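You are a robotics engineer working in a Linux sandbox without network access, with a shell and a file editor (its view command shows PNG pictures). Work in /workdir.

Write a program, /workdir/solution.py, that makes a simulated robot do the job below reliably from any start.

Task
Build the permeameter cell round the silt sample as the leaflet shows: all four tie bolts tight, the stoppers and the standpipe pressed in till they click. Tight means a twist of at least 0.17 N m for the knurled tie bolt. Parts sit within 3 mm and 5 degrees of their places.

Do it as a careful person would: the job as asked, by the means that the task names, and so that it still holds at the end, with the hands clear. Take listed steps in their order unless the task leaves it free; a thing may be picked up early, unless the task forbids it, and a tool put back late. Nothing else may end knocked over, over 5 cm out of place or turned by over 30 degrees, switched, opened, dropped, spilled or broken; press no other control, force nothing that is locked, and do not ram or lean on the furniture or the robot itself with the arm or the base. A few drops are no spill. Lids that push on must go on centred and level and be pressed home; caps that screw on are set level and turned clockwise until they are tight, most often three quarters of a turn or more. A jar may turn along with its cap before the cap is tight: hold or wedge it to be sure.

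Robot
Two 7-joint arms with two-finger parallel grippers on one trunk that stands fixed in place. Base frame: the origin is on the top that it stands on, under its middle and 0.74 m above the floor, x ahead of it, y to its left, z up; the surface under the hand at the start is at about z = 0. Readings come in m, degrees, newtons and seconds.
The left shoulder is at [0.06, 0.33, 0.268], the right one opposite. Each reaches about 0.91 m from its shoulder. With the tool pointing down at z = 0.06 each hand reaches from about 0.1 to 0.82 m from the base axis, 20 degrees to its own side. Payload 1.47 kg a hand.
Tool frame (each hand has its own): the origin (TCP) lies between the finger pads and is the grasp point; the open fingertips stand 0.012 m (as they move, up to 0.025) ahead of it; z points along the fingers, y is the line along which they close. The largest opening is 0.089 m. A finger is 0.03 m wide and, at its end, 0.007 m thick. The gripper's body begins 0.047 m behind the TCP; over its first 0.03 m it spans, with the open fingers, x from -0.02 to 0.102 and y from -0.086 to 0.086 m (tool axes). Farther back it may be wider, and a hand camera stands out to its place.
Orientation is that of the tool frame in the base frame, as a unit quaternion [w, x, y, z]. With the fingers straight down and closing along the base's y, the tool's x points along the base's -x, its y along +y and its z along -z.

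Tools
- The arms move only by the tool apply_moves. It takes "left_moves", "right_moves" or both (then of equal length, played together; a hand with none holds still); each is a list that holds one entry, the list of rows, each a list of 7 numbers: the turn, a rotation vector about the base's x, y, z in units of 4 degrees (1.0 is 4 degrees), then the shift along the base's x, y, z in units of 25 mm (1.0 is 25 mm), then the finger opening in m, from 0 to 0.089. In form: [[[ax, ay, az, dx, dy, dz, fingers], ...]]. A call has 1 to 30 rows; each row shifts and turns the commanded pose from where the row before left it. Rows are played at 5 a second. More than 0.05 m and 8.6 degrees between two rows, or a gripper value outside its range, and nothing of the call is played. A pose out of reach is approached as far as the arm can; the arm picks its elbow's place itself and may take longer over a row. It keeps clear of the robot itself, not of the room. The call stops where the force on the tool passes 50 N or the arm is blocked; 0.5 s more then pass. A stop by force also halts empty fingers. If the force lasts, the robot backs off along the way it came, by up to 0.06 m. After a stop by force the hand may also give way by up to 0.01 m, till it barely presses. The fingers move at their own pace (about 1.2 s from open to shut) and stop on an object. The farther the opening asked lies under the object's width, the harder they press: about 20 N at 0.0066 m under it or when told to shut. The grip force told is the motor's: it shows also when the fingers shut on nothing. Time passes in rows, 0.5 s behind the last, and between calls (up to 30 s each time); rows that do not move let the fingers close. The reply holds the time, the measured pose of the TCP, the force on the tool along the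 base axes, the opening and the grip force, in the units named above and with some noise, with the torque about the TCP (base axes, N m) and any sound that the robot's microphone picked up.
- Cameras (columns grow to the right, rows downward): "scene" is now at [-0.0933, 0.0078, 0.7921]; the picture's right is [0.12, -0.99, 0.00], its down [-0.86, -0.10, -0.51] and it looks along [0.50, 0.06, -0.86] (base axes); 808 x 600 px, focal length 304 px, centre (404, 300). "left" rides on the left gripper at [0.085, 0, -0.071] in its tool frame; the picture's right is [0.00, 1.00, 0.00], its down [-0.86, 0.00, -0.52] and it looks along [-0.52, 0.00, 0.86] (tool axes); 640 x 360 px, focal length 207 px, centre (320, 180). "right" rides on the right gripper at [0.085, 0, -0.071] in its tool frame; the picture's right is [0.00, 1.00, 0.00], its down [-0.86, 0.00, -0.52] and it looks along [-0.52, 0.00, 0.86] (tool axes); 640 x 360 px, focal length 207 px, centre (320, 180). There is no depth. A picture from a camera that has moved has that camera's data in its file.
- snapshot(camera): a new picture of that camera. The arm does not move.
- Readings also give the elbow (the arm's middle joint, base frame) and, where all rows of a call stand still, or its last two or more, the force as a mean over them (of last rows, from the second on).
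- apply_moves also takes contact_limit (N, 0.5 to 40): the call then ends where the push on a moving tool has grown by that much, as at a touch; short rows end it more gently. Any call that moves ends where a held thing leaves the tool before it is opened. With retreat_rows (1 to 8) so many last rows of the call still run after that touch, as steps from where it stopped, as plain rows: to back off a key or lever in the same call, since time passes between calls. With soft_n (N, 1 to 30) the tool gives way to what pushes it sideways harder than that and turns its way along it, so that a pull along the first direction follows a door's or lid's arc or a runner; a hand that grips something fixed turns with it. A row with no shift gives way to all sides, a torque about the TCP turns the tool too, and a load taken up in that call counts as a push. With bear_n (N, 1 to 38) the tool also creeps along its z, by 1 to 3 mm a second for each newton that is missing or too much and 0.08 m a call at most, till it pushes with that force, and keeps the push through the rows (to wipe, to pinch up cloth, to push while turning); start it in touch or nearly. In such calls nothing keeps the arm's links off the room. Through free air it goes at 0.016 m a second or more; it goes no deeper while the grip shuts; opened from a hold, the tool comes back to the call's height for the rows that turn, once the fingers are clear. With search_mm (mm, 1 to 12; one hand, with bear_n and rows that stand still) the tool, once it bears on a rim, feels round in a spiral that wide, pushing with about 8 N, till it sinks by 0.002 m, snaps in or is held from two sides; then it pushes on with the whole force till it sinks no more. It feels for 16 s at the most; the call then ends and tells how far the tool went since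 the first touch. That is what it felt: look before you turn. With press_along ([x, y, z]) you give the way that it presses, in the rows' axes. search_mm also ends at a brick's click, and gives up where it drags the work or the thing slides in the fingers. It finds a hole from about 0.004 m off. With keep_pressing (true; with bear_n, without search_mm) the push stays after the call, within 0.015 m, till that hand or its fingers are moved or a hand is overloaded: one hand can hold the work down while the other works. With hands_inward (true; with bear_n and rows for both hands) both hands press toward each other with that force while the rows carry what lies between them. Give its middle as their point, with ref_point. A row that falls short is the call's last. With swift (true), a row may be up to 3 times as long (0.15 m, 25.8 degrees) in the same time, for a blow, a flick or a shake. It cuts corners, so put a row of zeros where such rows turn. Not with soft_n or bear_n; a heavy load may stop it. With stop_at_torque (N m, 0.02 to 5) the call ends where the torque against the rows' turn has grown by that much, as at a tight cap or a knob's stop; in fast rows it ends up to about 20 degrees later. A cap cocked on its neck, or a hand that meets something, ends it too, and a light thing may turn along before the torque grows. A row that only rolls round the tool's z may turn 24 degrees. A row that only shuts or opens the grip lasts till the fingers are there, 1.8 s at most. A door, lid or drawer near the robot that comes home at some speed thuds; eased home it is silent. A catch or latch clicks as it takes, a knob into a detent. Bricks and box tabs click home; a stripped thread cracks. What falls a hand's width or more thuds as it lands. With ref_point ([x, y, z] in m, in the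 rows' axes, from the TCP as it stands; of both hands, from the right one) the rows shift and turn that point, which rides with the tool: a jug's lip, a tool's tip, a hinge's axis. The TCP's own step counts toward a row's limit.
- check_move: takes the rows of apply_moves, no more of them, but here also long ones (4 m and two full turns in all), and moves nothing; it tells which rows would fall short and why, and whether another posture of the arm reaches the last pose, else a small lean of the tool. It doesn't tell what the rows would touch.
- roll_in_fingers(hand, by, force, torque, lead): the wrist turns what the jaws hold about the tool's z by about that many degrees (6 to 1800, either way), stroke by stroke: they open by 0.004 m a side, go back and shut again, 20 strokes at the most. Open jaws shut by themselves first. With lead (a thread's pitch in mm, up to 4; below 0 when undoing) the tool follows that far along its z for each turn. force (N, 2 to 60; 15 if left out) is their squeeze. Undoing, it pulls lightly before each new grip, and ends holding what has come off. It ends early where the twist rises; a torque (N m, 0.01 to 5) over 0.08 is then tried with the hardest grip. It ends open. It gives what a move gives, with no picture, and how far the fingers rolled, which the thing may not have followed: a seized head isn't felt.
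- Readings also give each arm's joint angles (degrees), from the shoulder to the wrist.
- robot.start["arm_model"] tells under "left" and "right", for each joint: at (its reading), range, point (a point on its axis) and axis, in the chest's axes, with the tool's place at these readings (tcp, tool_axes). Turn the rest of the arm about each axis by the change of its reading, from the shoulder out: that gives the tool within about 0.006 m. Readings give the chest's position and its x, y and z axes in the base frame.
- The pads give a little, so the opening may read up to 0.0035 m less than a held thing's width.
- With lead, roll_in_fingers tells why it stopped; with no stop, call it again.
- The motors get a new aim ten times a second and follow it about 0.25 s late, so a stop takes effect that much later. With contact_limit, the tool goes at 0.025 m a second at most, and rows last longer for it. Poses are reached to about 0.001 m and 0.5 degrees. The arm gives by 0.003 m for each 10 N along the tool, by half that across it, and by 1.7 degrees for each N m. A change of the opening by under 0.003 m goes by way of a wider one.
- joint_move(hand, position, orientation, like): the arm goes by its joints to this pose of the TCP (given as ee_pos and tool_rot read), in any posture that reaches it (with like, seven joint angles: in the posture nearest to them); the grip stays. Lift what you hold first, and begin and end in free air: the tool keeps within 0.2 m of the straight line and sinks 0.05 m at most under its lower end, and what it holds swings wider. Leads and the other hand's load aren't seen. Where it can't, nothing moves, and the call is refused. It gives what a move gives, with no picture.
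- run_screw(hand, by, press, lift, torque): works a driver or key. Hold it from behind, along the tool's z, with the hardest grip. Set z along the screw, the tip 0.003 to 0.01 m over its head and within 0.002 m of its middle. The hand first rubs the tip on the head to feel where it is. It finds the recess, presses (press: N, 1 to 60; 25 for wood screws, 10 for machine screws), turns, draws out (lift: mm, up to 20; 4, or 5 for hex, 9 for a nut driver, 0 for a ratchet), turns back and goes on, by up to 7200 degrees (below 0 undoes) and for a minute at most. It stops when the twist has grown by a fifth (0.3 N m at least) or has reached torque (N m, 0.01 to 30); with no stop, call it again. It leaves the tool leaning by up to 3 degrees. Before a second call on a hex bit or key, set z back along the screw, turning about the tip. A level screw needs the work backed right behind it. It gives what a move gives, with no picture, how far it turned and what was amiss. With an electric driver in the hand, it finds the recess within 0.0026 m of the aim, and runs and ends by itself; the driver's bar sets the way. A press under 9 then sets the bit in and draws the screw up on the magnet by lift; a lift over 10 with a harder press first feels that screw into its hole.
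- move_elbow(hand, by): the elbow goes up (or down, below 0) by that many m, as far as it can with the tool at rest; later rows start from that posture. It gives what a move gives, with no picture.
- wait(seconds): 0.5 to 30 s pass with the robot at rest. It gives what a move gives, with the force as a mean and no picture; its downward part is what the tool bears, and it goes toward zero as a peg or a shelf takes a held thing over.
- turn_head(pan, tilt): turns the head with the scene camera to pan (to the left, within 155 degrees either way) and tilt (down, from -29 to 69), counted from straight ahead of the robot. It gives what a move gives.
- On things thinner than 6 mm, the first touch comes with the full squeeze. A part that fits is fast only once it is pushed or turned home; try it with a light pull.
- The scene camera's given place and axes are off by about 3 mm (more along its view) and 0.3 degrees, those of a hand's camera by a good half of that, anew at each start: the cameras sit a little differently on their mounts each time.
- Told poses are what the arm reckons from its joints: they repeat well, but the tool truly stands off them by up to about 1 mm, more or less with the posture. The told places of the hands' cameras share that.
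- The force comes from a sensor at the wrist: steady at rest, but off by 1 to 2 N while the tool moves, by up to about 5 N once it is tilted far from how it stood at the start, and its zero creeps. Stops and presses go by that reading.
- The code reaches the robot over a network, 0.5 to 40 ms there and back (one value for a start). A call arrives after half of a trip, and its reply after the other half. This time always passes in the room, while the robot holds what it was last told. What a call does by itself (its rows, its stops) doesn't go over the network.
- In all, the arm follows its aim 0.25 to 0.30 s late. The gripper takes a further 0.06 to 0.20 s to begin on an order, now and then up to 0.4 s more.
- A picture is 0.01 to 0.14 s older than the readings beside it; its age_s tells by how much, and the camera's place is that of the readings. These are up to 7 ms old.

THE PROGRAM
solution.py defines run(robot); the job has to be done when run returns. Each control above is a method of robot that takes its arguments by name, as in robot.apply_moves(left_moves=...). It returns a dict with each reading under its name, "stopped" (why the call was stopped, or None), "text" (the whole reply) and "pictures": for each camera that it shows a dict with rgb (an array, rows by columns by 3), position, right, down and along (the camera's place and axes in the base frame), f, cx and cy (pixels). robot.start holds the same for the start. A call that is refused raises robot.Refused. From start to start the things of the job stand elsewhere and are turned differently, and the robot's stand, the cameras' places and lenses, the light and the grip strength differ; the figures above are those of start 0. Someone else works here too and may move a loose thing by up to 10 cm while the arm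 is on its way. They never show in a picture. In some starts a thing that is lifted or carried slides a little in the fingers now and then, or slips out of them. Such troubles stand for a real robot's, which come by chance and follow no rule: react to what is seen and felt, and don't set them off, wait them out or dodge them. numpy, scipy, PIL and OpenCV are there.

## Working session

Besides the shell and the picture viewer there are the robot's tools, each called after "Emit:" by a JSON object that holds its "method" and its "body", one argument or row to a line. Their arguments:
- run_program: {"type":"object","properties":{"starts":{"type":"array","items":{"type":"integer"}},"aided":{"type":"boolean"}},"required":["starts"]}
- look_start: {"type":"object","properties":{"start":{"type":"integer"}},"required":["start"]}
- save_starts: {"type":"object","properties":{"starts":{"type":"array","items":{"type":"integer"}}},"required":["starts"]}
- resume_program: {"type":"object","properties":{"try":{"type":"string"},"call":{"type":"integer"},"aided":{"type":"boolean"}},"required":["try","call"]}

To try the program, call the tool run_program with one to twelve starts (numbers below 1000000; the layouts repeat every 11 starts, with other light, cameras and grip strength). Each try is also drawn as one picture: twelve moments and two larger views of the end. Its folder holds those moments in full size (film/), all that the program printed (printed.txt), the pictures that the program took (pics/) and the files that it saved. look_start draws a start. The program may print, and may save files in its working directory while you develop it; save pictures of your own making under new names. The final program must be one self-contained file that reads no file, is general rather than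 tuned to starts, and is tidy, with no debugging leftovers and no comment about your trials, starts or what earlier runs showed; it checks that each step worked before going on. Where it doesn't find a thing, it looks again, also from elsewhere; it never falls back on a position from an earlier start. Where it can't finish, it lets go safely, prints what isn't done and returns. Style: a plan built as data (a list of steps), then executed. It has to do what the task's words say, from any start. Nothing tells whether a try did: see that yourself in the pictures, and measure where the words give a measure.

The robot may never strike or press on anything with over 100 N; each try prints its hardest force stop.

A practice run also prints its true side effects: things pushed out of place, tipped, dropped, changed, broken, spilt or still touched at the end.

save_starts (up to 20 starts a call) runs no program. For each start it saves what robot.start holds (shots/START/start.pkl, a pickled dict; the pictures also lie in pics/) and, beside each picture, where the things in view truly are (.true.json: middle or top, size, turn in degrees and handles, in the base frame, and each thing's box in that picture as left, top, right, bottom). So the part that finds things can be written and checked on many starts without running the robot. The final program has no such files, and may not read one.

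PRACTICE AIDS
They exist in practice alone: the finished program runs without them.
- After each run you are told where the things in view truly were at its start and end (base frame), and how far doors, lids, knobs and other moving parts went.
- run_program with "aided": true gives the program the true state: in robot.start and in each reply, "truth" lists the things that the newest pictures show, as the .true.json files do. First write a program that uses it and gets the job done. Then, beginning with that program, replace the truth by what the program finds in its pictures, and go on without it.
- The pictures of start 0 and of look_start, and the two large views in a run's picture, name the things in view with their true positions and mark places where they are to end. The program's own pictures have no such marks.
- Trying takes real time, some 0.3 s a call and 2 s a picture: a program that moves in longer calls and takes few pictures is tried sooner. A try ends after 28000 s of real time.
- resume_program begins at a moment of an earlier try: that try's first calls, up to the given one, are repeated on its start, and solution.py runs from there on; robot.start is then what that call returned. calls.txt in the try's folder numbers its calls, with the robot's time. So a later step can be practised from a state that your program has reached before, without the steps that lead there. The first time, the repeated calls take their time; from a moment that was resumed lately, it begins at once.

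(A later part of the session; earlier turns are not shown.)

```bash
cd /workdir/dev; ls -la; cat p1_vision.py
```

```text
total 120
drwxr-xr-x 2 agent agent  4096 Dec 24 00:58 .
drwxr-xr-x 7 agent agent  4096 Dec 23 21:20 ..
-rw-r--r-- 1 agent agent  1765 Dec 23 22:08 devtail.py
-rw-r--r-- 1 agent agent  2200 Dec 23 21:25 geo.py
-rw-r--r-- 1 agent agent  1818 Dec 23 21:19 lib0.py
-rw-r--r-- 1 agent agent  2217 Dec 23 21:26 lib1.py
-rw-r--r-- 1 agent agent  1698 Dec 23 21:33 m2.py
-rw-r--r-- 1 agent agent   564 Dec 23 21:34 m3.py
-rw-r--r-- 1 agent agent  2328 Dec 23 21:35 m4.py
-rw-r--r-- 1 agent agent  6006 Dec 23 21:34 meas.py
-rw-r--r-- 1 agent agent 22644 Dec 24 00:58 p1_vision.py
-rw-r--r-- 1 agent agent  4923 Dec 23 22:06 p2_arm.py
-rw-r--r-- 1 agent agent  2366 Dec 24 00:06 t_bundle.py
-rw-r--r-- 1 agent agent  1687 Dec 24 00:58 t_dims.py
-rw-r--r-- 1 agent agent  1510 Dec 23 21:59 t_find.py
-rw-r--r-- 1 agent agent   851 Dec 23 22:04 t_tray.py
-rw-r--r-- 1 agent agent  3203 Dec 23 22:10 x1.py
-rw-r--r-- 1 agent agent  1496 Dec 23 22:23 x2.py
-rw-r--r-- 1 agent agent  4212 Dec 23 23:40 x3.py
-rw-r--r-- 1 agent agent  3738 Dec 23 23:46 x4.py
-rw-r--r-- 1 agent agent   747 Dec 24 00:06 x5.py
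-rw-r--r-- 1 agent agent  3832 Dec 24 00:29 x6.py
"""Builds the permeameter cell as its leaflet shows.

Lengths are in mm and angles in degrees; a pose is a 4 x 4 matrix in the robot's base frame.
A part's frame has its origin under the part's middle, z up.  A hand's frame is its tool
frame turned over, so that z points up the fingers and an upright part lies square in it.
"""
from dataclasses import dataclass
from itertools import combinations
from typing import Callable

import cv2
import numpy as np
from scipy.ndimage import gaussian_filter1d
from scipy.optimize import least_squares
from scipy.spatial.transform import Rotation


class Trouble(Exception):
    """Something did not go as it should."""


# ---------------------------------------------------------------- poses

def pose_at(x=0.0, y=0.0, z=0.0, yaw=0.0, lean_x=0.0, lean_y=0.0):
    pose = np.eye(4)
    turn = Rotation.from_rotvec([lean_x, lean_y, 0], degrees=True) * Rotation.from_euler("z", yaw, degrees=True)
    pose[:3, :3], pose[:3, 3] = turn.as_matrix(), (x, y, z)
    return pose


def numbers_of(pose, near_yaw=0.0):
    """The six arguments of pose_at for a pose, with the yaw nearest to near_yaw."""
    axis = np.cross([0, 0, 1], pose[:3, 2])
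    lean = axis / max(np.linalg.norm(axis), 1e-12) * tilt_of(pose)
    flat = Rotation.from_rotvec(-lean, degrees=True).as_matrix() @ pose[:3, :3]
    yaw = np.degrees(np.arctan2(flat[1, 0], flat[0, 0]))
    return np.array([*pose[:3, 3], near_yaw + wrap(yaw - near_yaw), *lean[:2]])


def tilt_of(pose):
    return np.degrees(np.arccos(np.clip(pose[2, 2], -1, 1)))


def yaw_of(pose):
    return numbers_of(pose)[3]


def wrap(angle, period=360.0):
    return (angle + period / 2) % period - period / 2


def apply(pose, points):
    return np.asarray(points, float) @ pose[:3, :3].T + pose[:3, 3]


def apart(a, b):
    """Level distance between two poses."""
    return float(np.linalg.norm(a[:2, 3] - b[:2, 3]))


inverse = np.linalg.inv


# ---------------------------------------------------------------- shapes

# What grows across an outline toward the part's inside, as weights of red, green and blue.
WARM, LIGHT, DARK = (1, 0, -1), (0.6, 0.6, 0.6), (-0.6, -0.6, -0.6)
TEAL, RED, ANY = (-0.7, 1.4, -0.7), (1, -1, 0), (0, 0, 0)


def against(cue):
    return tuple(-c for c in cue)


def arc(centre, radius, cue, middle=0.0, half=180.0):
    """Outline samples, a row each: point, direction (the inside is on its left) and cue."""
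    count = int(np.clip(np.radians(2 * half) * radius / 2.5, 6, 48))
    a = np.radians(middle + half * ((np.arange(count) + 0.5) / count * 2 - 1))
    out = np.stack([np.cos(a), np.sin(a), 0 * a], 1)
    return np.hstack([centre + radius * out, np.cross([0, 0, 1], out), np.tile(cue, (count, 1))])


def line(a, b, cue, spacing=4.0):
    a, b = np.array(a, float), np.array(b, float)
    length = np.linalg.norm(b - a)
    count = max(2, int(length / spacing))
    points = a + ((np.arange(count) + 0.5) / count)[:, None] * (b - a)
    return np.hstack([points, np.tile([*(b - a) / length, *cue], (count, 1))])


def bearing(eye, x=0.0, y=0.0):
    return np.degrees(np.arctan2(eye[1] - y, eye[0] - x))


def flanks(eye, radius, low, high, cue, x=0.0, y=0.0):
    """The two straight sides of an upright cylinder as the eye sees them."""
    reach = np.hypot(eye[0] - x, eye[1] - y)
    if reach < 1.5 * radius:
        return []
    half, sides = np.degrees(np.arccos(radius / reach)), []
    for sign, heights in ((1, (low, high)), (-1, (high, low))):
        a = np.radians(bearing(eye, x, y) + sign * half)
        sides.append(line(*[(x + radius * np.cos(a), y + radius * np.sin(a), z) for z in heights], cue))
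    return sides


def drum(eye, radius, low, high, cue, x=0.0, y=0.0):
    """The whole outline of an upright cylinder."""
    near, reach = bearing(eye, x, y), np.hypot(eye[0] - x, eye[1] - y)
    half = np.degrees(np.arccos(min(1.0, radius / max(reach, 1e-6))))
    edges = [arc((x, y, high), radius, cue, near + 180, 175 - half)]
    if half > 15:
        edges.append(arc((x, y, low), radius, cue, near, half - 5))
    return edges + flanks(eye, radius, low, high, cue, x, y)


def bore(eye, radius, low, high, cue, x=0.0, y=0.0):
    """The opening that shows through a hole, if any does."""
    near = bearing(eye, x, y)
    overlap = np.hypot(eye[0] - x, eye[1] - y) * (high - low) / (eye[2] - low) / (2 * radius)
    if overlap > 0.9:
        return []
    half = np.degrees(np.arccos(overlap)) - 8
    return [arc((x, y, high), radius, against(cue), near, half),
            arc((x, y, low), radius, against(cue), near + 180, half)]


def slab(eye, half_x, half_y, low, high, cue):
    """The outline of a plate: the lower edge of a side that faces the eye, else the upper one."""
    corners = np.array([(half_x, -half_y), (half_x, half_y), (-half_x, half_y), (-half_x, -half_y)])
    edges = []
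    for a, b in zip(corners, np.roll(corners, -1, 0)):
        z = low if np.dot(eye[:2] - (a + b) / 2, a + b) > 0 else high
        edges.append(line((*a, z), (*b, z), cue))
    return edges


def spots(z, *radii):
    """Points on a level face, for a test of its colour."""
    a = np.radians(np.arange(0, 360, 30))
    return np.vstack([np.stack([r * np.cos(a), r * np.sin(a), z + 0 * a], 1) for r in radii])


@dataclass(frozen=True, eq=False)
class Solid:
    """An upright cylinder (half_y is None) or a box, in the frame of a pose."""
    pose: np.ndarray
    low: float
    high: float
    half_x: float
    half_y: float = None

    def gap(self, points):
        """How far points lie outside; below zero inside."""
        p = apply(inverse(self.pose), points)
        if self.half_y is None:
            sides = [np.hypot(p[..., 0], p[..., 1]) - self.half_x]
        else:
            sides = [abs(p[..., 0]) - self.half_x, abs(p[..., 1]) - self.half_y]
        out = np.stack(sides + [np.maximum(self.low - p[..., 2], p[..., 2] - self.high)])
        return np.linalg.norm(np.maximum(out, 0), axis=0) + np.minimum(out.max(0), 0)

    def moved(self, pose):
        return Solid(pose @ self.pose, self.low, self.high, self.half_x, self.half_y)


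def solid(low, high, half_x, half_y=None, x=0.0, y=0.0):
    return Solid(pose_at(x, y), low, high, half_x, half_y)


# ---------------------------------------------------------------- the kit

CORNERS = [(46, 34), (-46, -34), (-46, 34), (46, -34)]      # crosswise, as bolts are tightened
PORT_PITCH = 24
TRAY_FLOOR = 4


@dataclass(frozen=True, eq=False)
class Part:
    name: str
    outline: Callable       # eye in the part's frame -> outline samples
    solids: tuple
    colour: str = None      # the class of colour that its face shows ...
    face: np.ndarray = None  # ... at these points
    stored_at: float = TRAY_FLOOR  # height of its origin in the tray
    width: float = 0.0      # between the fingers
    tips: float = 0.0       # height of the fingertips over its origin in a grip
    squeeze: float = 7.0    # how far under the width the fingers are told to shut
    aside: float = 0.0      # how far off its axis the part is taken

    @property
    def height(self):
        return max(s.high for s in self.solids)

    @property
    def radius(self):
        return max(np.hypot(s.half_x, s.half_y or 0) for s in self.solids)

    def samples(self, eye):
        return np.vstack(self.outline(eye))

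    def body(self, pose):
        return [s.moved(pose) for s in self.solids]


def base_outline(eye):
    return [edge for x, y in CORNERS for edge in drum(eye, 8.7, 20.5, 32.7, WARM, x, y)]


def ring_outline(eye):
    return [arc((0, 0, 55.7), 27, ANY)] + bore(eye, 22.8, 52, 55.7, against(WARM))


def head_outline(eye):
    holes = [edge for x, y in CORNERS for edge in bore(eye, 5.6, 4, 16, TEAL, x, y)]
    return slab(eye, 58, 46, 4, 16, TEAL) + holes + [arc((k * PORT_PITCH, 0, 36.6), 7.1, WARM) for k in (-1, 0, 1)]


BASE = Part("base", base_outline, (solid(0, 20, 75, 58), *[solid(20, 33, 9, x=x, y=y) for x, y in CORNERS]),
            stored_at=0)
SOCKET = Part("socket", lambda eye: drum(eye, 8.7, 20.5, 32.7, WARM), (solid(20, 33, 9),),
              "brass", spots(33, 7), stored_at=0)
STONE = Part("porous stone", lambda eye: drum(eye, 22, 0.4, 12.3, WARM), (solid(0, 13, 22),),
             "stone", spots(13, 8, 17), width=44, tips=5.5, squeeze=5)
GASKET = Part("rubber gasket", lambda eye: drum(eye, 29.1, 0.4, 4.6, DARK) + bore(eye, 22.8, 0.4, 4.6, DARK),
              (solid(0, 5, 29),), "black", spots(5, 26), stored_at=12, width=11.7, tips=2.3, squeeze=5, aside=23.1)
RING = Part("sample ring", ring_outline, (solid(0, 56, 27),), "silt", spots(52, 6, 14), width=54, tips=26)
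SPRING = Part("cell spring", lambda eye: drum(eye, 16.7, 0.5, 33.3, LIGHT), (solid(0, 34, 17),),
              width=34, tips=8, squeeze=4)
COLLAR = Part("cell collar", lambda eye: drum(eye, 29.1, 0, 43.6, LIGHT) + bore(eye, 23, 0, 43.6, LIGHT),
              (solid(0, 44, 29),), width=58, tips=16)
HEAD = Part("head plate", head_outline, (solid(4, 16, 58, 46), solid(16, 37, 31, 10)), width=20, tips=17.5)
BUSH = Part("bolt bush", lambda eye: drum(eye, 9.5, 6, 13, LIGHT) + [arc((0, 0, 12.3), 3.2, DARK)],
            (solid(0, 13, 9.5),), "white", spots(13, 7), stored_at=6, width=19, tips=7, squeeze=5)
BOLT = Part("tie bolt", lambda eye: drum(eye, 12.3, 135.5, 147.8, DARK), (solid(135, 148, 12.5), solid(0, 135, 2.5)),
            "black", spots(148, 4, 9), width=24.9, tips=133)
STOPPER = Part("stopper", lambda eye: drum(eye, 6.6, 9.3, 25, RED), (solid(0, 25, 6.5),),
               "red", spots(25, 3.5), stored_at=8, width=13, tips=11)
PIPE = Part("standpipe", lambda eye: drum(eye, 7.1, 9.2, 23.6, WARM), (solid(0, 148, 7),),
            "brass", spots(17, 3), stored_at=8, width=12, tips=112)


# ---------------------------------------------------------------- pictures

class View:
    """A picture, white-balanced, with its camera; mount corrects the camera's told place."""

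    def __init__(self, picture, mount=np.zeros(6), blocks=()):
        self.picture, self.blocks = picture, list(blocks)
        self.focal, self.centre = picture["f"], np.array([picture["cx"], picture["cy"]])
        self.set_mount(mount)
        rgb = np.asarray(picture["rgb"], np.float32)
        some = rgb[::4, ::4].reshape(-1, 3)
        grey = some[(np.ptp(some, axis=1) < 0.22 * some.max(1)) & (some.max(1) < 250) & (some.min(1) > 90)]
        cast = np.median(grey / grey.mean(1, keepdims=True), axis=0) if len(grey) > 50 else np.ones(3)
        self.image = rgb / cast.astype(np.float32)
        self.white = float(np.percentile(some.mean(1), 92))

    def set_mount(self, mount):
        told = np.array([self.picture[k] for k in ("right", "down", "along")], float)
        self.eye = 1000 * np.asarray(self.picture["position"], float) + mount[:3] @ told
        self.axes = Rotation.from_rotvec(mount[3:], degrees=True).as_matrix().T @ told

    def project(self, points):
        p = (points - self.eye) @ self.axes.T
        return p[..., :2] / np.maximum(p[..., 2:], 1.0) * self.focal + self.centre

    def on_level(self, pixels, z):
        """The points at height z that the pixels show; nan where they look upward."""
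        flat = (np.asarray(pixels, float) - self.centre) / self.focal
        rays = np.concatenate([flat, np.ones_like(flat[..., :1])], -1) @ self.axes
        return self.eye + rays * (z - self.eye[2]) / np.where(rays[..., 2:] < -0.05, rays[..., 2:], np.nan)

    def read(self, pixels, image=None):
        image = self.image if image is None else image
        flat = pixels.reshape(-1, 2).astype(np.float32) - 0.5
        padded = np.pad(flat, ((0, -len(flat) % 1024), (0, 0))).reshape(-1, 1024, 2)
        values = cv2.remap(image, padded, None, cv2.INTER_LINEAR, borderMode=cv2.BORDER_REPLICATE)
        return values.reshape(-1, *image.shape[2:])[:len(flat)].reshape(*pixels.shape[:-1], *image.shape[2:])

    def in_frame(self, pixels):
        return ((pixels > 3) & (pixels < np.array(self.image.shape[1::-1]) - 3)).all(-1)

    def sees(self, points, blocks=()):
        """Which points are in the picture and behind neither the fingers nor the given solids."""
        seen = self.in_frame(self.project(points))
        rays = self.eye - points
        rays /= np.linalg.norm(rays, axis=1, keepdims=True)
        way = points[:, None] + np.arange(2.0, np.linalg.norm(self.eye - points, axis=1).max() - 30, 3.0)[:, None] * rays[:, None]
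        for block in [*self.blocks, *blocks]:
            seen &= block.gap(way).min(1, initial=np.inf) > 0.3
        return seen

    def mask(self, colour):
        """The pixels of a class of colour."""
        r, g, b = np.moveaxis(cv2.GaussianBlur(self.image, (0, 0), 1.5 if colour == "stone" else 0.6), 2, 0) + 2
        light, warmth = (r + g + b) / 3 / self.white, (r - b) / (r + b)
        tests = {
            "brass": lambda: (warmth > 0.2) & (g > 0.6 * r) & (g - b > 0.8 * (r - g)),
            "stone": lambda: (warmth > 0.025) & (warmth < 0.22) & (light > 0.4),
            "silt": lambda: (warmth > 0.14) & (g > 0.55 * r) & (g - b < 1.4 * (r - g)) & (light < 0.75),
            "black": lambda: (light < 0.42) & (abs(warmth) < 0.17) & (abs(r - g) < 0.2 * g),
            "white": lambda: (light > 0.6) & (abs(warmth) < 0.12),
            "red": lambda: (r > 1.6 * g) & (r > 1.5 * b),
            "teal": lambda: (g > 1.45 * r) & (g > 0.85 * b),
            "blue": lambda: (warmth < -0.17) & (b > 1.2 * g),
        }
        return tests[colour]().astype(np.float32)

    def normals(self, points, directions):
        """The pixels of outline points, and the outline's outward normals there."""
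        pixels = self.project(points)
        along = self.project(points + 0.1 * directions) - pixels
        along /= np.maximum(np.linalg.norm(along, axis=-1, keepdims=True), 1e-9)
        return pixels, np.stack([-along[..., 1], along[..., 0]], -1)

    def edges(self, pixels, normals, cues, window):
        """For each outline point: how far out along its normal an edge lies, and how strong it is."""
        steps = np.arange(-window - 2, window + 2.01, 0.25)
        sideways = normals[:, None, None, ::-1] * [1, -1] * np.array([-1.0, 0, 1])[:, None]
        strips = self.read(pixels[:, None, None] + steps[:, None, None] * normals[:, None, None] + sideways)
        slope = -4 * gaussian_filter1d(strips.mean(2), 2.0, axis=1, order=1)[:, 8:-8]
        slope, steps = contrast(slope, cues[:, None]), steps[8:-8]
        best = np.clip(np.argmax(slope * np.exp(-0.5 * (steps / window) ** 2), 1), 1, len(steps) - 2)
        before, peak, after = (slope[np.arange(len(best)), best + k] for k in (-1, 0, 1))
        nudge = np.clip(0.5 * (before - after) / np.minimum(before - 2 * peak + after, -1e-6), -1, 1)
        return steps[best] + 0.25 * nudge, peak

    def agreement(self, points, directions, cues, blur=0.8):
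        """How well outline points (..., n, 3) lie on edges of their kind, from -1 to 1 for each."""
        pixels, normals = self.normals(points, directions)
        soft = cv2.GaussianBlur(self.image, (0, 0), blur)
        step = contrast(self.read(pixels - blur * normals, soft) - self.read(pixels + blur * normals, soft), cues)
        return step / (abs(step) + 8) * self.in_frame(pixels)


def contrast(change, cues):
    return np.where(cues.any(-1), (change * cues).sum(-1), np.linalg.norm(change, axis=-1))


# ---------------------------------------------------------------- finding and fitting

ON_LEVEL = (20, 20, 0.15, 0, 0, 0)      # spreads, as the arguments of pose_at: a round part that stands
TURNING = (20, 20, 0.15, 20, 0, 0)      # a plate that lies flat


@dataclass
class Fit:
    pose: np.ndarray
    match: float            # the share of the visible outline that lies on an edge
    seen: float             # the share of the outline that is visible


def match_outline(view, part, pose, window, blocks=()):
    """The part's visible outline points, with the edge pixel, normal and weight found for each."""
    samples = part.samples(apply(inverse(pose), view.eye))
    seen = view.sees(apply(pose, samples[:, :3]), blocks)
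    samples = samples[seen]
    if len(samples) < 6:
        return None
    pixels, normals = view.normals(apply(pose, samples[:, :3]), samples[:, 3:6] @ pose[:3, :3].T)
    offset, strength = view.edges(pixels, normals, samples[:, 6:], window)
    weight = np.clip((strength - 1.5) / 4, 0, 1)
    return samples[:, :3], pixels + offset[:, None] * normals, normals, weight, seen.mean()


def misses(view, pose, matches):
    points, pixels, normals = matches[:3]
    return ((view.project(apply(pose, points)) - pixels) * normals).sum(1)


def fit(view, part, guess, spread, blocks=(), windows=(3.0, 2.0, 1.5), pivot=0.0, start=np.zeros(6)):
    """Moves a guessed pose till the part's outline lies on the picture's edges.

    spread is how far each of the six numbers may be off, in the guess's frame and about a
    point that lies pivot up the part's axis.
    """
    spread = np.array(spread, float)
    free, change = np.flatnonzero(spread), np.array(start, float)

    def posed(numbers):
        return guess @ pose_at(z=pivot) @ pose_at(*numbers) @ pose_at(z=-pivot)

    for window in windows:
        matches = match_outline(view, part, posed(change), window, blocks)
        if matches is None:
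            return Fit(guess, 0.0, 0.0)
        miss = misses(view, posed(change), matches)
        slopes = np.stack([misses(view, posed(change + 0.1 * np.eye(6)[k]), matches) - miss for k in free], 1) / 0.1
        step, prior = np.zeros(len(free)), (0.8 / spread[free]) ** 2
        for scale in np.geomspace(window, 0.4, 6):
            weight = matches[3] / (1 + ((miss + slopes @ step) / scale) ** 2)
            step = -np.linalg.solve(slopes.T @ (weight[:, None] * slopes) + np.diag(prior),
                                    slopes.T @ (weight * miss) + prior * change[free])
        change[free] += step
    return Fit(posed(change), float(np.mean(matches[3] * (abs(miss + slopes @ step) < 0.9))), matches[4])


def find_round(view, part, z, around, reach, most=6):
    """Places within reach of a point where a round part may stand at height z, as fits, best first."""
    pitch = max(1.0, 0.8 * (view.eye[2] - z - part.height) / view.focal)
    span = np.arange(-reach, reach + pitch, pitch)
    places = np.stack([*np.meshgrid(around[0] + span, around[1] + span), np.full((len(span),) * 2, z)], -1)
    places = places.reshape(-1, 3)
    places = places[view.in_frame(view.project(places + [0, 0, part.height / 2]))]
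    share = np.ones(len(places))
    if part.colour and len(places):
        mask = view.mask(part.colour)
        places = places[view.read(view.project(places[:, None] + part.face[::4]), mask).mean(1) > 0.45]
        if len(places):
            share = view.read(view.project(places[:, None] + part.face), mask).mean(1)
    if not len(places):
        return []
    score, to_eye = np.zeros(len(places)), view.eye - places
    distance = np.hypot(to_eye[:, 0], to_eye[:, 1])
    band = (distance // 25).astype(int)
    for k in np.unique(band):
        these = band == k
        samples = part.samples((25 * k + 12.5, 0, to_eye[0, 2]))[::2]
        ahead = to_eye[these] * [1, 1, 0] / np.maximum(distance[these, None], 1e-6)
        axes = np.stack([ahead, np.cross([0, 0, 1], ahead), np.tile([0, 0, 1.0], (len(ahead), 1))], 1)
        score[these] = view.agreement(places[these, None] + samples[:, :3] @ axes, samples[:, 3:6] @ axes,
                                      samples[:, 6:]).mean(1) * share[these]
    fits = []
    while len(fits) < most and score.max() > 0.12:
        place = places[np.argmax(score)]
        score[np.linalg.norm(places - place, axis=1) < 1.2 * part.radius] = 0
        fits.append(fit(view, part, pose_at(*place), ON_LEVEL, windows=(2.0, 1.5)))
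    return sorted(fits, key=lambda f: -f.match)


def blobs(view, colour, z, least_area):
    """The outlines, on the level z, of the patches of a colour that are at least so large."""
    contours, _ = cv2.findContours(view.mask(colour).astype(np.uint8), cv2.RETR_EXTERNAL, cv2.CHAIN_APPROX_NONE)
    outlines = [view.on_level(c[:, 0] + 0.5, z)[:, :2].astype(np.float32) for c in contours]
    return [o for o in outlines if np.isfinite(o).all() and cv2.contourArea(o) >= least_area]


def find_base(view, blocks=()):
    """The base, told by its four brass sockets; None if it does not show."""
    centres = [o.mean(0) for o in blobs(view, "brass", 27, 60) if cv2.contourArea(o) < 900]
    guesses = []
    for a, b in combinations(centres, 2):
        if abs(np.linalg.norm(b - a) - 2 * np.hypot(*CORNERS[0])) < 8:
            for x, y in CORNERS[1:3]:
                guess = pose_at(*(a + b) / 2, 0, bearing(b - a) - bearing((x, y)))
                sockets = apply(guess, [(*c, 0) for c in CORNERS])[:, None, :2]
                if (np.linalg.norm(sockets - np.array(centres), axis=2).min(1) < 8).sum() >= 3:
                    guesses.append(guess)
    best = max((fit(view, BASE, g, TURNING, blocks, (4.0, 2.5, 1.5)) for g in guesses), key=lambda f: f.match, default=None)
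    return best if best and best.match > 0.5 else None


def find_head(view, z):
    """The head plate, told by its colour, as fits, best first."""
    fits = []
    for outline in blobs(view, "teal", z + 16, 5000):
        centre, sides, turn = cv2.minAreaRect(outline)
        if max(sides) < 170:
            guess = pose_at(*centre, z, turn + (90 if sides[0] < sides[1] else 0))
            fits.append(fit(view, HEAD, guess, TURNING, windows=(8.0, 5.0, 3.0, 2.0, 1.5)))
    return sorted(fits, key=lambda f: -f.match)


def calibrate(views, base):
    """The camera's mount and the base's pose that agree best with views of the base from several sides."""
    spread = np.array([2, 2, 4, 0.2, 0.2, 0.2])
    poses = [fit(v, BASE, base, (20, 20, 5, 20, 0, 0), windows=(6.0, 4.0, 2.0, 1.5, 1.5)).pose for v in views]
    matches = [match_outline(v, BASE, pose, 1.5) for v, pose in zip(views, poses)]
    if any(m is None for m in matches):
        raise Trouble("the base does not show in every view")

    def residuals(x):
        for view in views:
            view.set_mount(x[:6])
        pose = pose_at(x[6], x[7], 0, x[8])
        return np.concatenate([misses(v, pose, m) * m[3] for v, m in zip(views, matches)] + [2.0 * x[:6] / spread])

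    first = least_squares(residuals, np.r_[np.zeros(6), base[:2, 3], yaw_of(base)], loss="soft_l1", f_scale=0.5)
    if np.median(abs(residuals(first.x))) > 0.5:
        raise Trouble("the views of the base do not agree")
    return first.x[:6], pose_at(first.x[6], first.x[7], 0, first.x[8])
```

```bash
cd /workdir/dev; cat p2_arm.py; cat devtail.py
```

```text
# ---------------------------------------------------------------- the arms

WIDE_OPEN = 89.0
CAMERA_AT, CAMERA_ALONG = np.array([-85.0, 0, 71]), np.array([0.518, 0, -0.855])     # in the hand's frame


def tips_ahead(opening):
    """How far the fingertips stand ahead of the TCP."""
    return np.sqrt(55 ** 2 - (opening / 2 - 9) ** 2) - 30


def hand_shell(opening):
    """Points on the undersides and flanks of the fingers, the gripper and its camera."""
    tip, pad = -tips_ahead(opening), opening / 2
    knuckle = 52 + 0.39 * opening
    levels = [(tip, 15, pad, pad + 7), (tip + 10, 15, pad, pad + 13), (tip + 38, 15, pad, pad + 20),
              (tip + 54, 18, pad, pad + 35), (55, 20, 0, knuckle), (47, 24, 0, 52), (100, 32, 0, 52)]
    points = [(x, sign * y, z) for z, half, inner, outer in levels for sign in (1, -1)
              for x in np.linspace(-half, half, 7) for y in np.linspace(inner, outer, 2 + int((outer - inner) / 8))]
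    return np.array(points + [(x, y, 60) for x in range(-110, -20, 10) for y in (-18, -6, 6, 18)])


def fingers(opening):
    """The fingers as solids that hide things from the hand's camera."""
    tip = -tips_ahead(opening)
    return [solid(tip + low, 60, 16, thick / 2 + 0.6, y=sign * (opening + thick) / 2)
            for sign in (1, -1) for low, thick in ((-1, 7), (9, 14), (40, 36))] + [solid(45, 80, 26, 55)]


def raised(numbers, by):
    return numbers + [0, 0, by, 0, 0, 0]


class Arm:
    """One arm: its commanded pose as six numbers, its latest readings and its camera."""

    def __init__(self, robot, side):
        self.robot, self.side, self.reply = robot, side, robot.start
        self.mount, self.opening = np.zeros(6), WIDE_OPEN
        self.aim = numbers_of(self.pose)
        wrist = robot.start["arm_model"][side]
        middle = self.aim[3] - wrist["at"][-1] * wrist["axis"][-1][2]
        self.home_yaw = middle + wrap(180 - middle)     # camera on the far side, wrist in mid range

    def reading(self, name):
        return np.array(self.reply[f"{self.side}_{name}"], float)

    @property
    def pose(self):
        pose = pose_at(*1000 * self.reading("ee_pos"))
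        pose[:3, :3] = Rotation.from_quat(np.roll(self.reading("tool_rot"), -1)).as_matrix() * [-1, 1, -1]
        return pose

    @property
    def height(self):
        return 1000 * self.reading("ee_pos")[2]

    @property
    def width(self):
        return 1000 * float(self.reading("gripper_width"))

    def numbers(self, pose):
        return numbers_of(pose, self.home_yaw)

    def rows_to(self, goal, pace):
        change = goal - self.aim
        turn = abs(change[3]) + np.hypot(*change[4:])
        count = int(max(1, np.ceil(np.linalg.norm(change[:3]) / pace), np.ceil(turn / 8)))
        way = [pose_at(*(self.aim + change * k / count)) for k in range(count + 1)]
        self.aim = np.array(goal, float)
        return [[*Rotation.from_matrix(b[:3, :3] @ a[:3, :3].T).as_rotvec(degrees=True) / 4,
                 *(b[:3, 3] - a[:3, 3]) / 25, self.opening / 1000] for a, b in zip(way, way[1:])]

    def play(self, rows, still=0, **options):
        rows = np.array(rows + still * [[0, 0, 0, 0, 0, 0, self.opening / 1000]], float).tolist()
        for first in range(0, len(rows), 30):
            self.reply = self.robot.apply_moves(**{f"{self.side}_moves": [rows[first:first + 30]]}, **options)
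            if self.reply["stopped"]:
                break
        return self.reply["stopped"]

    def take_stock(self, trust=1.0):
        """Brings the commanded pose up to date with the measured one; returns how far they differed."""
        off = numbers_of(self.pose, self.aim[3]) - self.aim
        self.aim += off * np.where(abs(off) > 1.2, 1.0, trust)
        return np.linalg.norm(off[:3])

    def move(self, *goals, pace=40.0, still=0):
        """Goes through free air by way of the goals."""
        stopped = self.play([row for goal in goals for row in self.rows_to(goal, pace)], still)
        if self.take_stock(1.0 if stopped else 0.4) > 12 or stopped:
            raise Trouble(f"the {self.side} hand did not arrive ({stopped or 'out of reach'})")

    def feel(self, goal, limit, pace=5.0):
        """Goes toward the goal till something pushes back; returns whether something did."""
        stopped = self.play(self.rows_to(goal, pace), contact_limit=limit)
        if stopped:
            self.take_stock()
        return bool(stopped)

    def bear(self, force, rows=4, **options):
        """Pushes along the fingers with a force."""
        self.play([], rows, bear_n=force, **options)
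        self.take_stock()

    def set_opening(self, opening):
        self.opening = float(np.clip(opening, 0, WIDE_OPEN))
        self.play([], 1)

    def view(self):
        picture = self.robot.snapshot(camera=self.side)["pictures"][self.side]
        return View(picture, self.mount, [f.moved(self.pose) for f in fingers(self.width)])


# ================= development only =================
import pickle as _pickle, time as _time, re as _re
np.set_printoptions(precision=2, suppress=True, linewidth=200)
class Spy:
    def __init__(s, robot, first=0):
        s._r = robot; s.start = robot.start; s.Refused = robot.Refused; s.log = []; s.n = first; s.f = open('trace.txt', 'w'); s.states = {}
    def note(s, *a):
        print(*a, file=s.f); s.f.flush()
    def __getattr__(s, name):
        if name.startswith('_'): raise AttributeError(name)
        fn = getattr(s._r, name)
        def call(**kw):
            r = fn(**kw); s.n += 1
            s.log.append((s.n, name, kw, r))
            h = kw.get('hand') or ('left' if 'left_moves' in kw else 'right')
            if name == 'snapshot': s.note(s.n, 'snap', kw['camera'], 'pic', sum(1 for l in s.log if l[1] == 'snapshot'))
            else:
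                q = r[h + '_tool_rot']; P = pose_at(*1000 * np.array(r[h + '_ee_pos'])); P[:3, :3] = Rotation.from_quat(np.roll(q, -1)).as_matrix() * [-1, 1, -1]
                extra = [l for l in r['text'].split('\n') if not _re.match(r'(left_|right_|time_s|chest|head pan|left joints|right joints)', l) and l.strip()]
                s.note(s.n, 't%.0f' % r['time_s'], h[0], name[:5], len(kw[h + '_moves'][0]) if h + '_moves' in kw else '', {k: v for k, v in kw.items() if not k.endswith('moves') and k != 'hand'} or '',
                       np.round(numbers_of(P, 180), 1).tolist(), 'F', r[h + '_force'], 'Tz', r[h + '_wrist_torque'][2], 'w %.1f' % (1000 * r[h + '_gripper_width']), 'g', r[h + '_gripper_force'], '| '.join(extra)[:400])
            return r
        return call
    def dump(s):
        _pickle.dump({'start': s.start, 'log': s.log, 'states': s.states}, open('log.pkl', 'wb'))
```

```bash
cd /workdir/dev; cat x3.py; echo ------; cat x4.py; echo ------; cat x6.py
```

```text
def run(robot):
    spy=Spy(robot)
    try: test(spy)
    finally: spy.dump()
def test(robot):
    R=Arm(robot,'right'); L=Arm(robot,'left')
    base=max((f for c in ('scene','left','right') if (f:=find_base(View(robot.start['pictures'][c])))),key=lambda f:f.match).pose
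    def look(a,p,d,yaw):
        g=np.array([*(np.array(p)-apply(pose_at(yaw=yaw),CAMERA_AT+d*CAMERA_ALONG)),yaw,0,0]); a.move(g,still=3); return a.view()
    def park(a,s):
        a.move(np.array([*a.aim[:2],330,*a.aim[3:]]),np.array([480,base[1,3]+330*s,330,a.home_yaw,0,0]))
    park(L,1); park(R,-1)
    c=apply(base,(0,0,25))
    for a,s in ((L,1),(R,-1)):
        vs=[look(a,c,300,a.home_yaw),look(a,c,220,a.home_yaw+90),look(a,c,220,a.home_yaw-90)]
        a.mount,base=calibrate(vs,base); print(a.mount,numbers_of(base))
        if a is L: park(L,1)
    T=[t for t in robot.start['truth']] if isinstance(robot.start['truth'],list) else robot.start['truth']['things']
    def where(n,k): return np.array(sorted([t['centre'] for t in T if t['name']==n],key=lambda c:c[1])[k])*1000
    def one(A,part,p,tgt,seat,yaw,pyaw,up,high=190,side=1,over=2,ref=None,release=True):
        grasp=part.tips+tips_ahead(part.width)
        A.opening=part.width+(14 if not part.aside else 7.5)
        top=A.aim.copy(); top[2]=max(high,top[2])
        off=lambda y:apply(pose_at(yaw=y),(0,side*part.aside,0))[:2]
        g=np.array([p[0],p[1],part.stored_at+grasp,yaw,0,0]); g[:2]+=off(yaw); t2=g.copy(); t2[2]=high
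        A.move(top,t2,raised(g,55),still=2)
        v=A.view(); f=fit(v,part,pose_at(p[0],p[1],part.stored_at,90),TURNING if part is HEAD else ON_LEVEL,windows=(5,3,2,1.5)); print(part.name,'seen',numbers_of(f.pose)[:4],round(f.match,2),round(f.seen,2),'call',robot.n)
        g[:2]=f.pose[:2,3]+off(yaw)
        if part is HEAD: g[3]=yaw+wrap(yaw_of(f.pose)-yaw,180)
        A.move(raised(g,40)); t=A.feel(g,4)
        A.set_opening(part.width-part.squeeze)
        held=inverse(A.pose)@f.pose; held[1,3]=-side*part.aside; print(' touch',t,'width',A.width,'held',numbers_of(held))
        t2[:2]=g[:2]; t2[3]=g[3]
        A.move(raised(g,25),pace=10); 
        tg=np.array([tgt[0],tgt[1],seat+grasp,pyaw,0,0]); tg[:2]-=(pose_at(yaw=pyaw)@held)[:2,3]; t3=tg.copy(); t3[2]=high
        A.move(t2,t3,raised(tg,up),still=2); print(' width',A.width,A.reading('force'))
        v=A.view()
        b=fit(v,BASE,base,TURNING,part.body(A.pose@held)); print(' base',numbers_of(b.pose)[:4],round(b.match,2),round(b.seen,2))
        h=fit(v,part,A.pose@held@pose_at(yaw=-wrap(yaw_of(held),360 if part is not HEAD else 1e-9)*(part is not HEAD)),(2,1,1,0,0,2),pivot=part.tips); print(' inhand',numbers_of(inverse(A.pose)@h.pose),round(h.match,2),round(h.seen,2))
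        t=A.feel(raised(tg,-over),3); print(' touch',t,'origin z',round((A.pose@held)[2,3],1),A.reading('force'),'call',robot.n)
        if not release: return held
        A.set_opening(part.width+(10 if not part.aside else 6))
        A.move(raised(A.aim,50),pace=15,still=2)
        v=A.view(); f=fit(v,part,pose_at(*tgt[:2],seat,yaw_of(base)),(20,20,3,20*(part is HEAD),2,2)); print(' placed',numbers_of(inverse(base)@f.pose),round(f.match,2),round(f.seen,2))
        return f.pose
    def tamp(A,z):
        g=np.array([*base[:2,3],z+5+tips_ahead(49),A.aim[3],0,0]); A.opening=49
        A.move(raised(g,20)); print(' tamp',A.feel(raised(g,-3),3),round(A.height-tips_ahead(49),1)); A.move(raised(g,30))
    C=base[:2,3]; H=R.home_yaw
    one(R,STONE,where(STONE.name,0),C,21,H,H,15)
    one(R,GASKET,where(GASKET.name,0),C,24,H+90,H,18); tamp(R,24)
    one(R,RING,where(RING.name,0),C,29,H,H,15)
    one(R,STONE,where(STONE.name,1),C,81,H,H,15)
    one(R,GASKET,where(GASKET.name,1),C,85,H+90,H,18); tamp(R,85)
    one(R,SPRING,where(SPRING.name,0),C,94,H,H,10)
    one(R,COLLAR,where(COLLAR.name,0),C,90,H,H,48)
    park(R,-1); H=L.home_yaw
    head=one(L,HEAD,where(HEAD.name,0),C,130,H+90,H+wrap(yaw_of(base)+180-H),14,high=240,over=4)
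    for k,c in enumerate(CORNERS):
        one(L,BUSH,where(BUSH.name,k),apply(head,(*c,0)),139.5,H,H,14,high=240,over=4)
    one(L,BOLT,where(BOLT.name,0),apply(head,(*CORNERS[0],0)),28,H,H,133,high=350,over=8,release=False)
    L.view()
------

def run(robot):
    spy=Spy(robot)
    try: test(spy)
    finally: spy.dump()
def test(robot):
    R=Arm(robot,'right'); L=Arm(robot,'left')
    base=pose_at(403.7,-74.7,0,85)
    def look(a,p,d,yaw):
        g=np.array([*(np.array(p)-apply(pose_at(yaw=yaw),CAMERA_AT+d*CAMERA_ALONG)),yaw,0,0]); a.move(g,still=3); return a.view()
    def park(a,s):
        a.move(np.array([*a.aim[:2],330,*a.aim[3:]]),np.array([480,base[1,3]+330*s,330,a.home_yaw,0,0]))
    L.mount=np.array([0.13, -0.75, -5.18, 0.31, -0.01, -0.0]); R.mount=np.array([0.6, 0.7, 0.77, 0.14, 0.03, -0.0])
    L.home_yaw=180; R.home_yaw=-180; L.aim=L.numbers(L.pose); R.aim=R.numbers(R.pose); R.opening=68
    T=[{'name':n,'centre':c} for n,c in [('head plate',[.585,.193,0])]+[('bolt bush',[.495,.112+.054*k,0]) for k in range(4)]+[('tie bolt',[.361,.111+.054*k,0]) for k in range(4)]]
    def where(n,k): return np.array(sorted([t['centre'] for t in T if t['name']==n],key=lambda c:c[1])[k])*1000
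    def one(A,part,p,tgt,seat,yaw,pyaw,up,high=190,side=1,over=2,ref=None,release=True):
        grasp=part.tips+tips_ahead(part.width)
        A.opening=part.width+(14 if not part.aside else 7.5)
        top=A.aim.copy(); top[2]=max(high,top[2])
        off=lambda y:apply(pose_at(yaw=y),(0,side*part.aside,0))[:2]
        g=np.array([p[0],p[1],part.stored_at+grasp,yaw,0,0]); g[:2]+=off(yaw); t2=g.copy(); t2[2]=high
        A.move(top,t2,raised(g,55),still=2)
        v=A.view(); f=fit(v,part,pose_at(p[0],p[1],part.stored_at,90),TURNING if part is HEAD else ON_LEVEL,windows=(5,3,2,1.5)); print(part.name,'seen',numbers_of(f.pose)[:4],round(f.match,2),round(f.seen,2),'call',robot.n)
        g[:2]=f.pose[:2,3]+off(yaw)
        if part is HEAD: g[3]=yaw+wrap(yaw_of(f.pose)-yaw,180)
        A.move(raised(g,40)); t=A.feel(g,4)
        A.set_opening(part.width-part.squeeze)
        held=inverse(A.pose)@f.pose; held[1,3]=-side*part.aside; print(' touch',t,'width',A.width,'held',numbers_of(held))
        t2[:2]=g[:2]; t2[3]=g[3]
        A.move(raised(g,25),pace=10); 
        tg=np.array([tgt[0],tgt[1],seat+grasp,pyaw,0,0]); tg[:2]-=(pose_at(yaw=pyaw)@held)[:2,3]; t3=tg.copy(); t3[2]=high
        A.move(t2,t3,raised(tg,up),still=2); print(' width',A.width,A.reading('force'))
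        v=A.view()
        b=fit(v,BASE,base,TURNING,part.body(A.pose@held)); print(' base',numbers_of(b.pose)[:4],round(b.match,2),round(b.seen,2))
        h=fit(v,part,A.pose@held@pose_at(yaw=-wrap(yaw_of(held),360 if part is not HEAD else 1e-9)*(part is not HEAD)),(2,1,1,0,0,2),pivot=part.tips); print(' inhand',numbers_of(inverse(A.pose)@h.pose),round(h.match,2),round(h.seen,2))
        t=A.feel(raised(tg,-over),3); print(' touch',t,'origin z',round((A.pose@held)[2,3],1),A.reading('force'),'call',robot.n)
        if not release: return held
        A.set_opening(part.width+(10 if not part.aside else 6))
        A.move(raised(A.aim,50),pace=15,still=2)
        v=A.view(); f=fit(v,part,pose_at(*tgt[:2],seat,yaw_of(base)),(20,20,3,20*(part is HEAD),2,2)); print(' placed',numbers_of(inverse(base)@f.pose),round(f.match,2),round(f.seen,2))
        return f.pose
    def tamp(A,z):
        g=np.array([*base[:2,3],z+5+tips_ahead(49),A.aim[3],0,0]); A.opening=49
        A.move(raised(g,20)); print(' tamp',A.feel(raised(g,-3),3),round(A.height-tips_ahead(49),1)); A.move(raised(g,30))
    C=base[:2,3]; H=R.home_yaw
    park(R,-1); H=L.home_yaw
    head=one(L,HEAD,where(HEAD.name,0),C,131,H+90,H+wrap(yaw_of(base)+180-H),14,high=240,over=4)
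    for k,c in enumerate(CORNERS):
        one(L,BUSH,where(BUSH.name,k),apply(head,(*c,0)),140.5,H,H,14,high=240,over=4)
    one(L,BOLT,where(BOLT.name,0),apply(head,(*CORNERS[0],0)),28,H,H,133,high=350,over=8,release=False)
    L.view()
------

def run(robot):
    spy=Spy(robot)
    try: test(spy)
    finally: spy.dump()
def test(robot):
    import time
    t0=time.time()
    A=L=Arm(robot,'left'); L.home_yaw=180; L.aim=L.numbers(L.pose); L.aim[4:]=0; L.opening=17.6; L.mount=np.array([.13,-.75,-5.18,.31,0,0])
    head=pose_at(404.1,-75.3,131,84.9)
    def say(*a): print('[%d %.0f %.0f]'%(robot.n,L.reply['time_s'],time.time()-t0),*a)
    def extra(r): return [l for l in r['text'].split('\n') if not l.startswith(('left_','right_','chest','head','time','left joints'))]
    def j7(): return L.reading('joint angles')[-1]
    def sync():
        L.aim=numbers_of(L.pose,195+j7())
    def roll(by,dz=0):
        n=int(np.ceil(abs(by)/23.5)); L.aim[3]+=by; L.aim[2]+=dz
        return [[0,0,by/n/4,0,0,dz/n/25,L.opening/1000]]*n
    def grip(w):
        L.opening=w; return [[0,0,0,0,0,0,w/1000]]
    def rundown(total):
        mid=L.aim[3]-j7(); first=True
        while total>1:
            rows=[]
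            if not first: rows=roll(mid+150-L.aim[3])+grip(19)
            by=min(total,L.aim[3]-(mid-150)); total-=by
            try:
                keep=L.aim.copy(); L.play(rows+roll(-by,-by/360*follow[0])+grip(32),stop_at_torque=0.12) if stopt[0] else L.play(rows+roll(-by,-by/360*follow[0])+grip(32))
            except robot.Refused as e:
                say('refused',e); raise
            first=False
            say('stroke',round(by),np.round(numbers_of(L.pose,L.aim[3])-L.aim,1),L.reading('force'),L.width,extra(L.reply))
        L.play(roll(180-L.aim[3]))
    follow=[1.0]; stopt=[0]
    def one(part,p,tgt,seat,yaw,pyaw,up,high,over):
        grasp=part.tips+tips_ahead(part.width)
        top=A.aim.copy(); top[2]=max(high,top[2]); A.move(top)
        A.opening=part.width+(8 if part is STOPPER else 12)
        g=np.array([p[0],p[1],part.stored_at+grasp,yaw,0,0]); t2=g.copy(); t2[2]=high
        A.move(t2,raised(g,55),still=2)
        v=A.view(); f=fit(v,part,pose_at(p[0],p[1],part.stored_at,90),ON_LEVEL,windows=(5,3,2,1.5)); say(part.name,'seen',numbers_of(f.pose)[:3],round(f.match,2),round(f.seen,2))
        g[:2]=f.pose[:2,3]
        A.move(raised(g,25)); t=A.feel(g,4)
        A.set_opening(part.width-part.squeeze)
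        held=inverse(A.pose)@f.pose; held[1,3]=0; say(' touch',t,'width',A.width,'held',numbers_of(held)[:3])
        t2[:2]=g[:2]
        A.move(raised(g,25),pace=10)
        tg=np.array([tgt[0],tgt[1],seat+grasp,pyaw,0,0]); tg[:2]-=(pose_at(yaw=pyaw)@held)[:2,3]; t3=tg.copy(); t3[2]=high
        A.move(t2,t3,raised(tg,up),still=2)
        v=A.view()
        t=A.feel(raised(tg,-over),3); say(' touch',t,'origin z',round((A.pose@held)[2,3],1),A.reading('force'),extra(A.reply))
        return held
    rundown(1400); L.view()
    for k in (1,2,3):
        one(BOLT,(361,111+54*k),apply(head,(*CORNERS[k],0)),28,180,180,133,350,3)
        stopt[0]=k==3
        rundown(1400); L.view()
    for rnd in range(3):
        for k in range(4):
            L.opening=36; top=raised(L.aim,25); g=np.array([*apply(head,(*CORNERS[k],0))[:2],27+BOLT.tips+tips_ahead(25),180,0,0])
            L.move(top,raised(g,25),g)
            L.reply=robot.roll_in_fingers(hand='left',by=180 if rnd==0 else 360,lead=1.0,torque=0.22); sync()
            say('tighten',k,np.round(L.aim,1),L.width,extra(L.reply))
    L.view()
    def press(held,part):
        for f in (6,12,20,30):
            L.bear(f,rows=4); say(' bear',f,round((A.pose@held)[2,3],1),L.reading('force'),extra(L.reply))
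            if 'click' in L.reply['text']: break
        L.view(); L.set_opening(part.width+8); L.move(raised(L.aim,50),pace=15,still=2); L.view()
    for k,x in enumerate((-24,24)):
        press(one(STOPPER,(435,132+60*k),apply(head,(x,0,0)),159,(180,226)[k],265,14,260,3),STOPPER)
    press(one(PIPE,(435,252),apply(head,(0,0,0)),159,180,180,35,370,3),PIPE)
```

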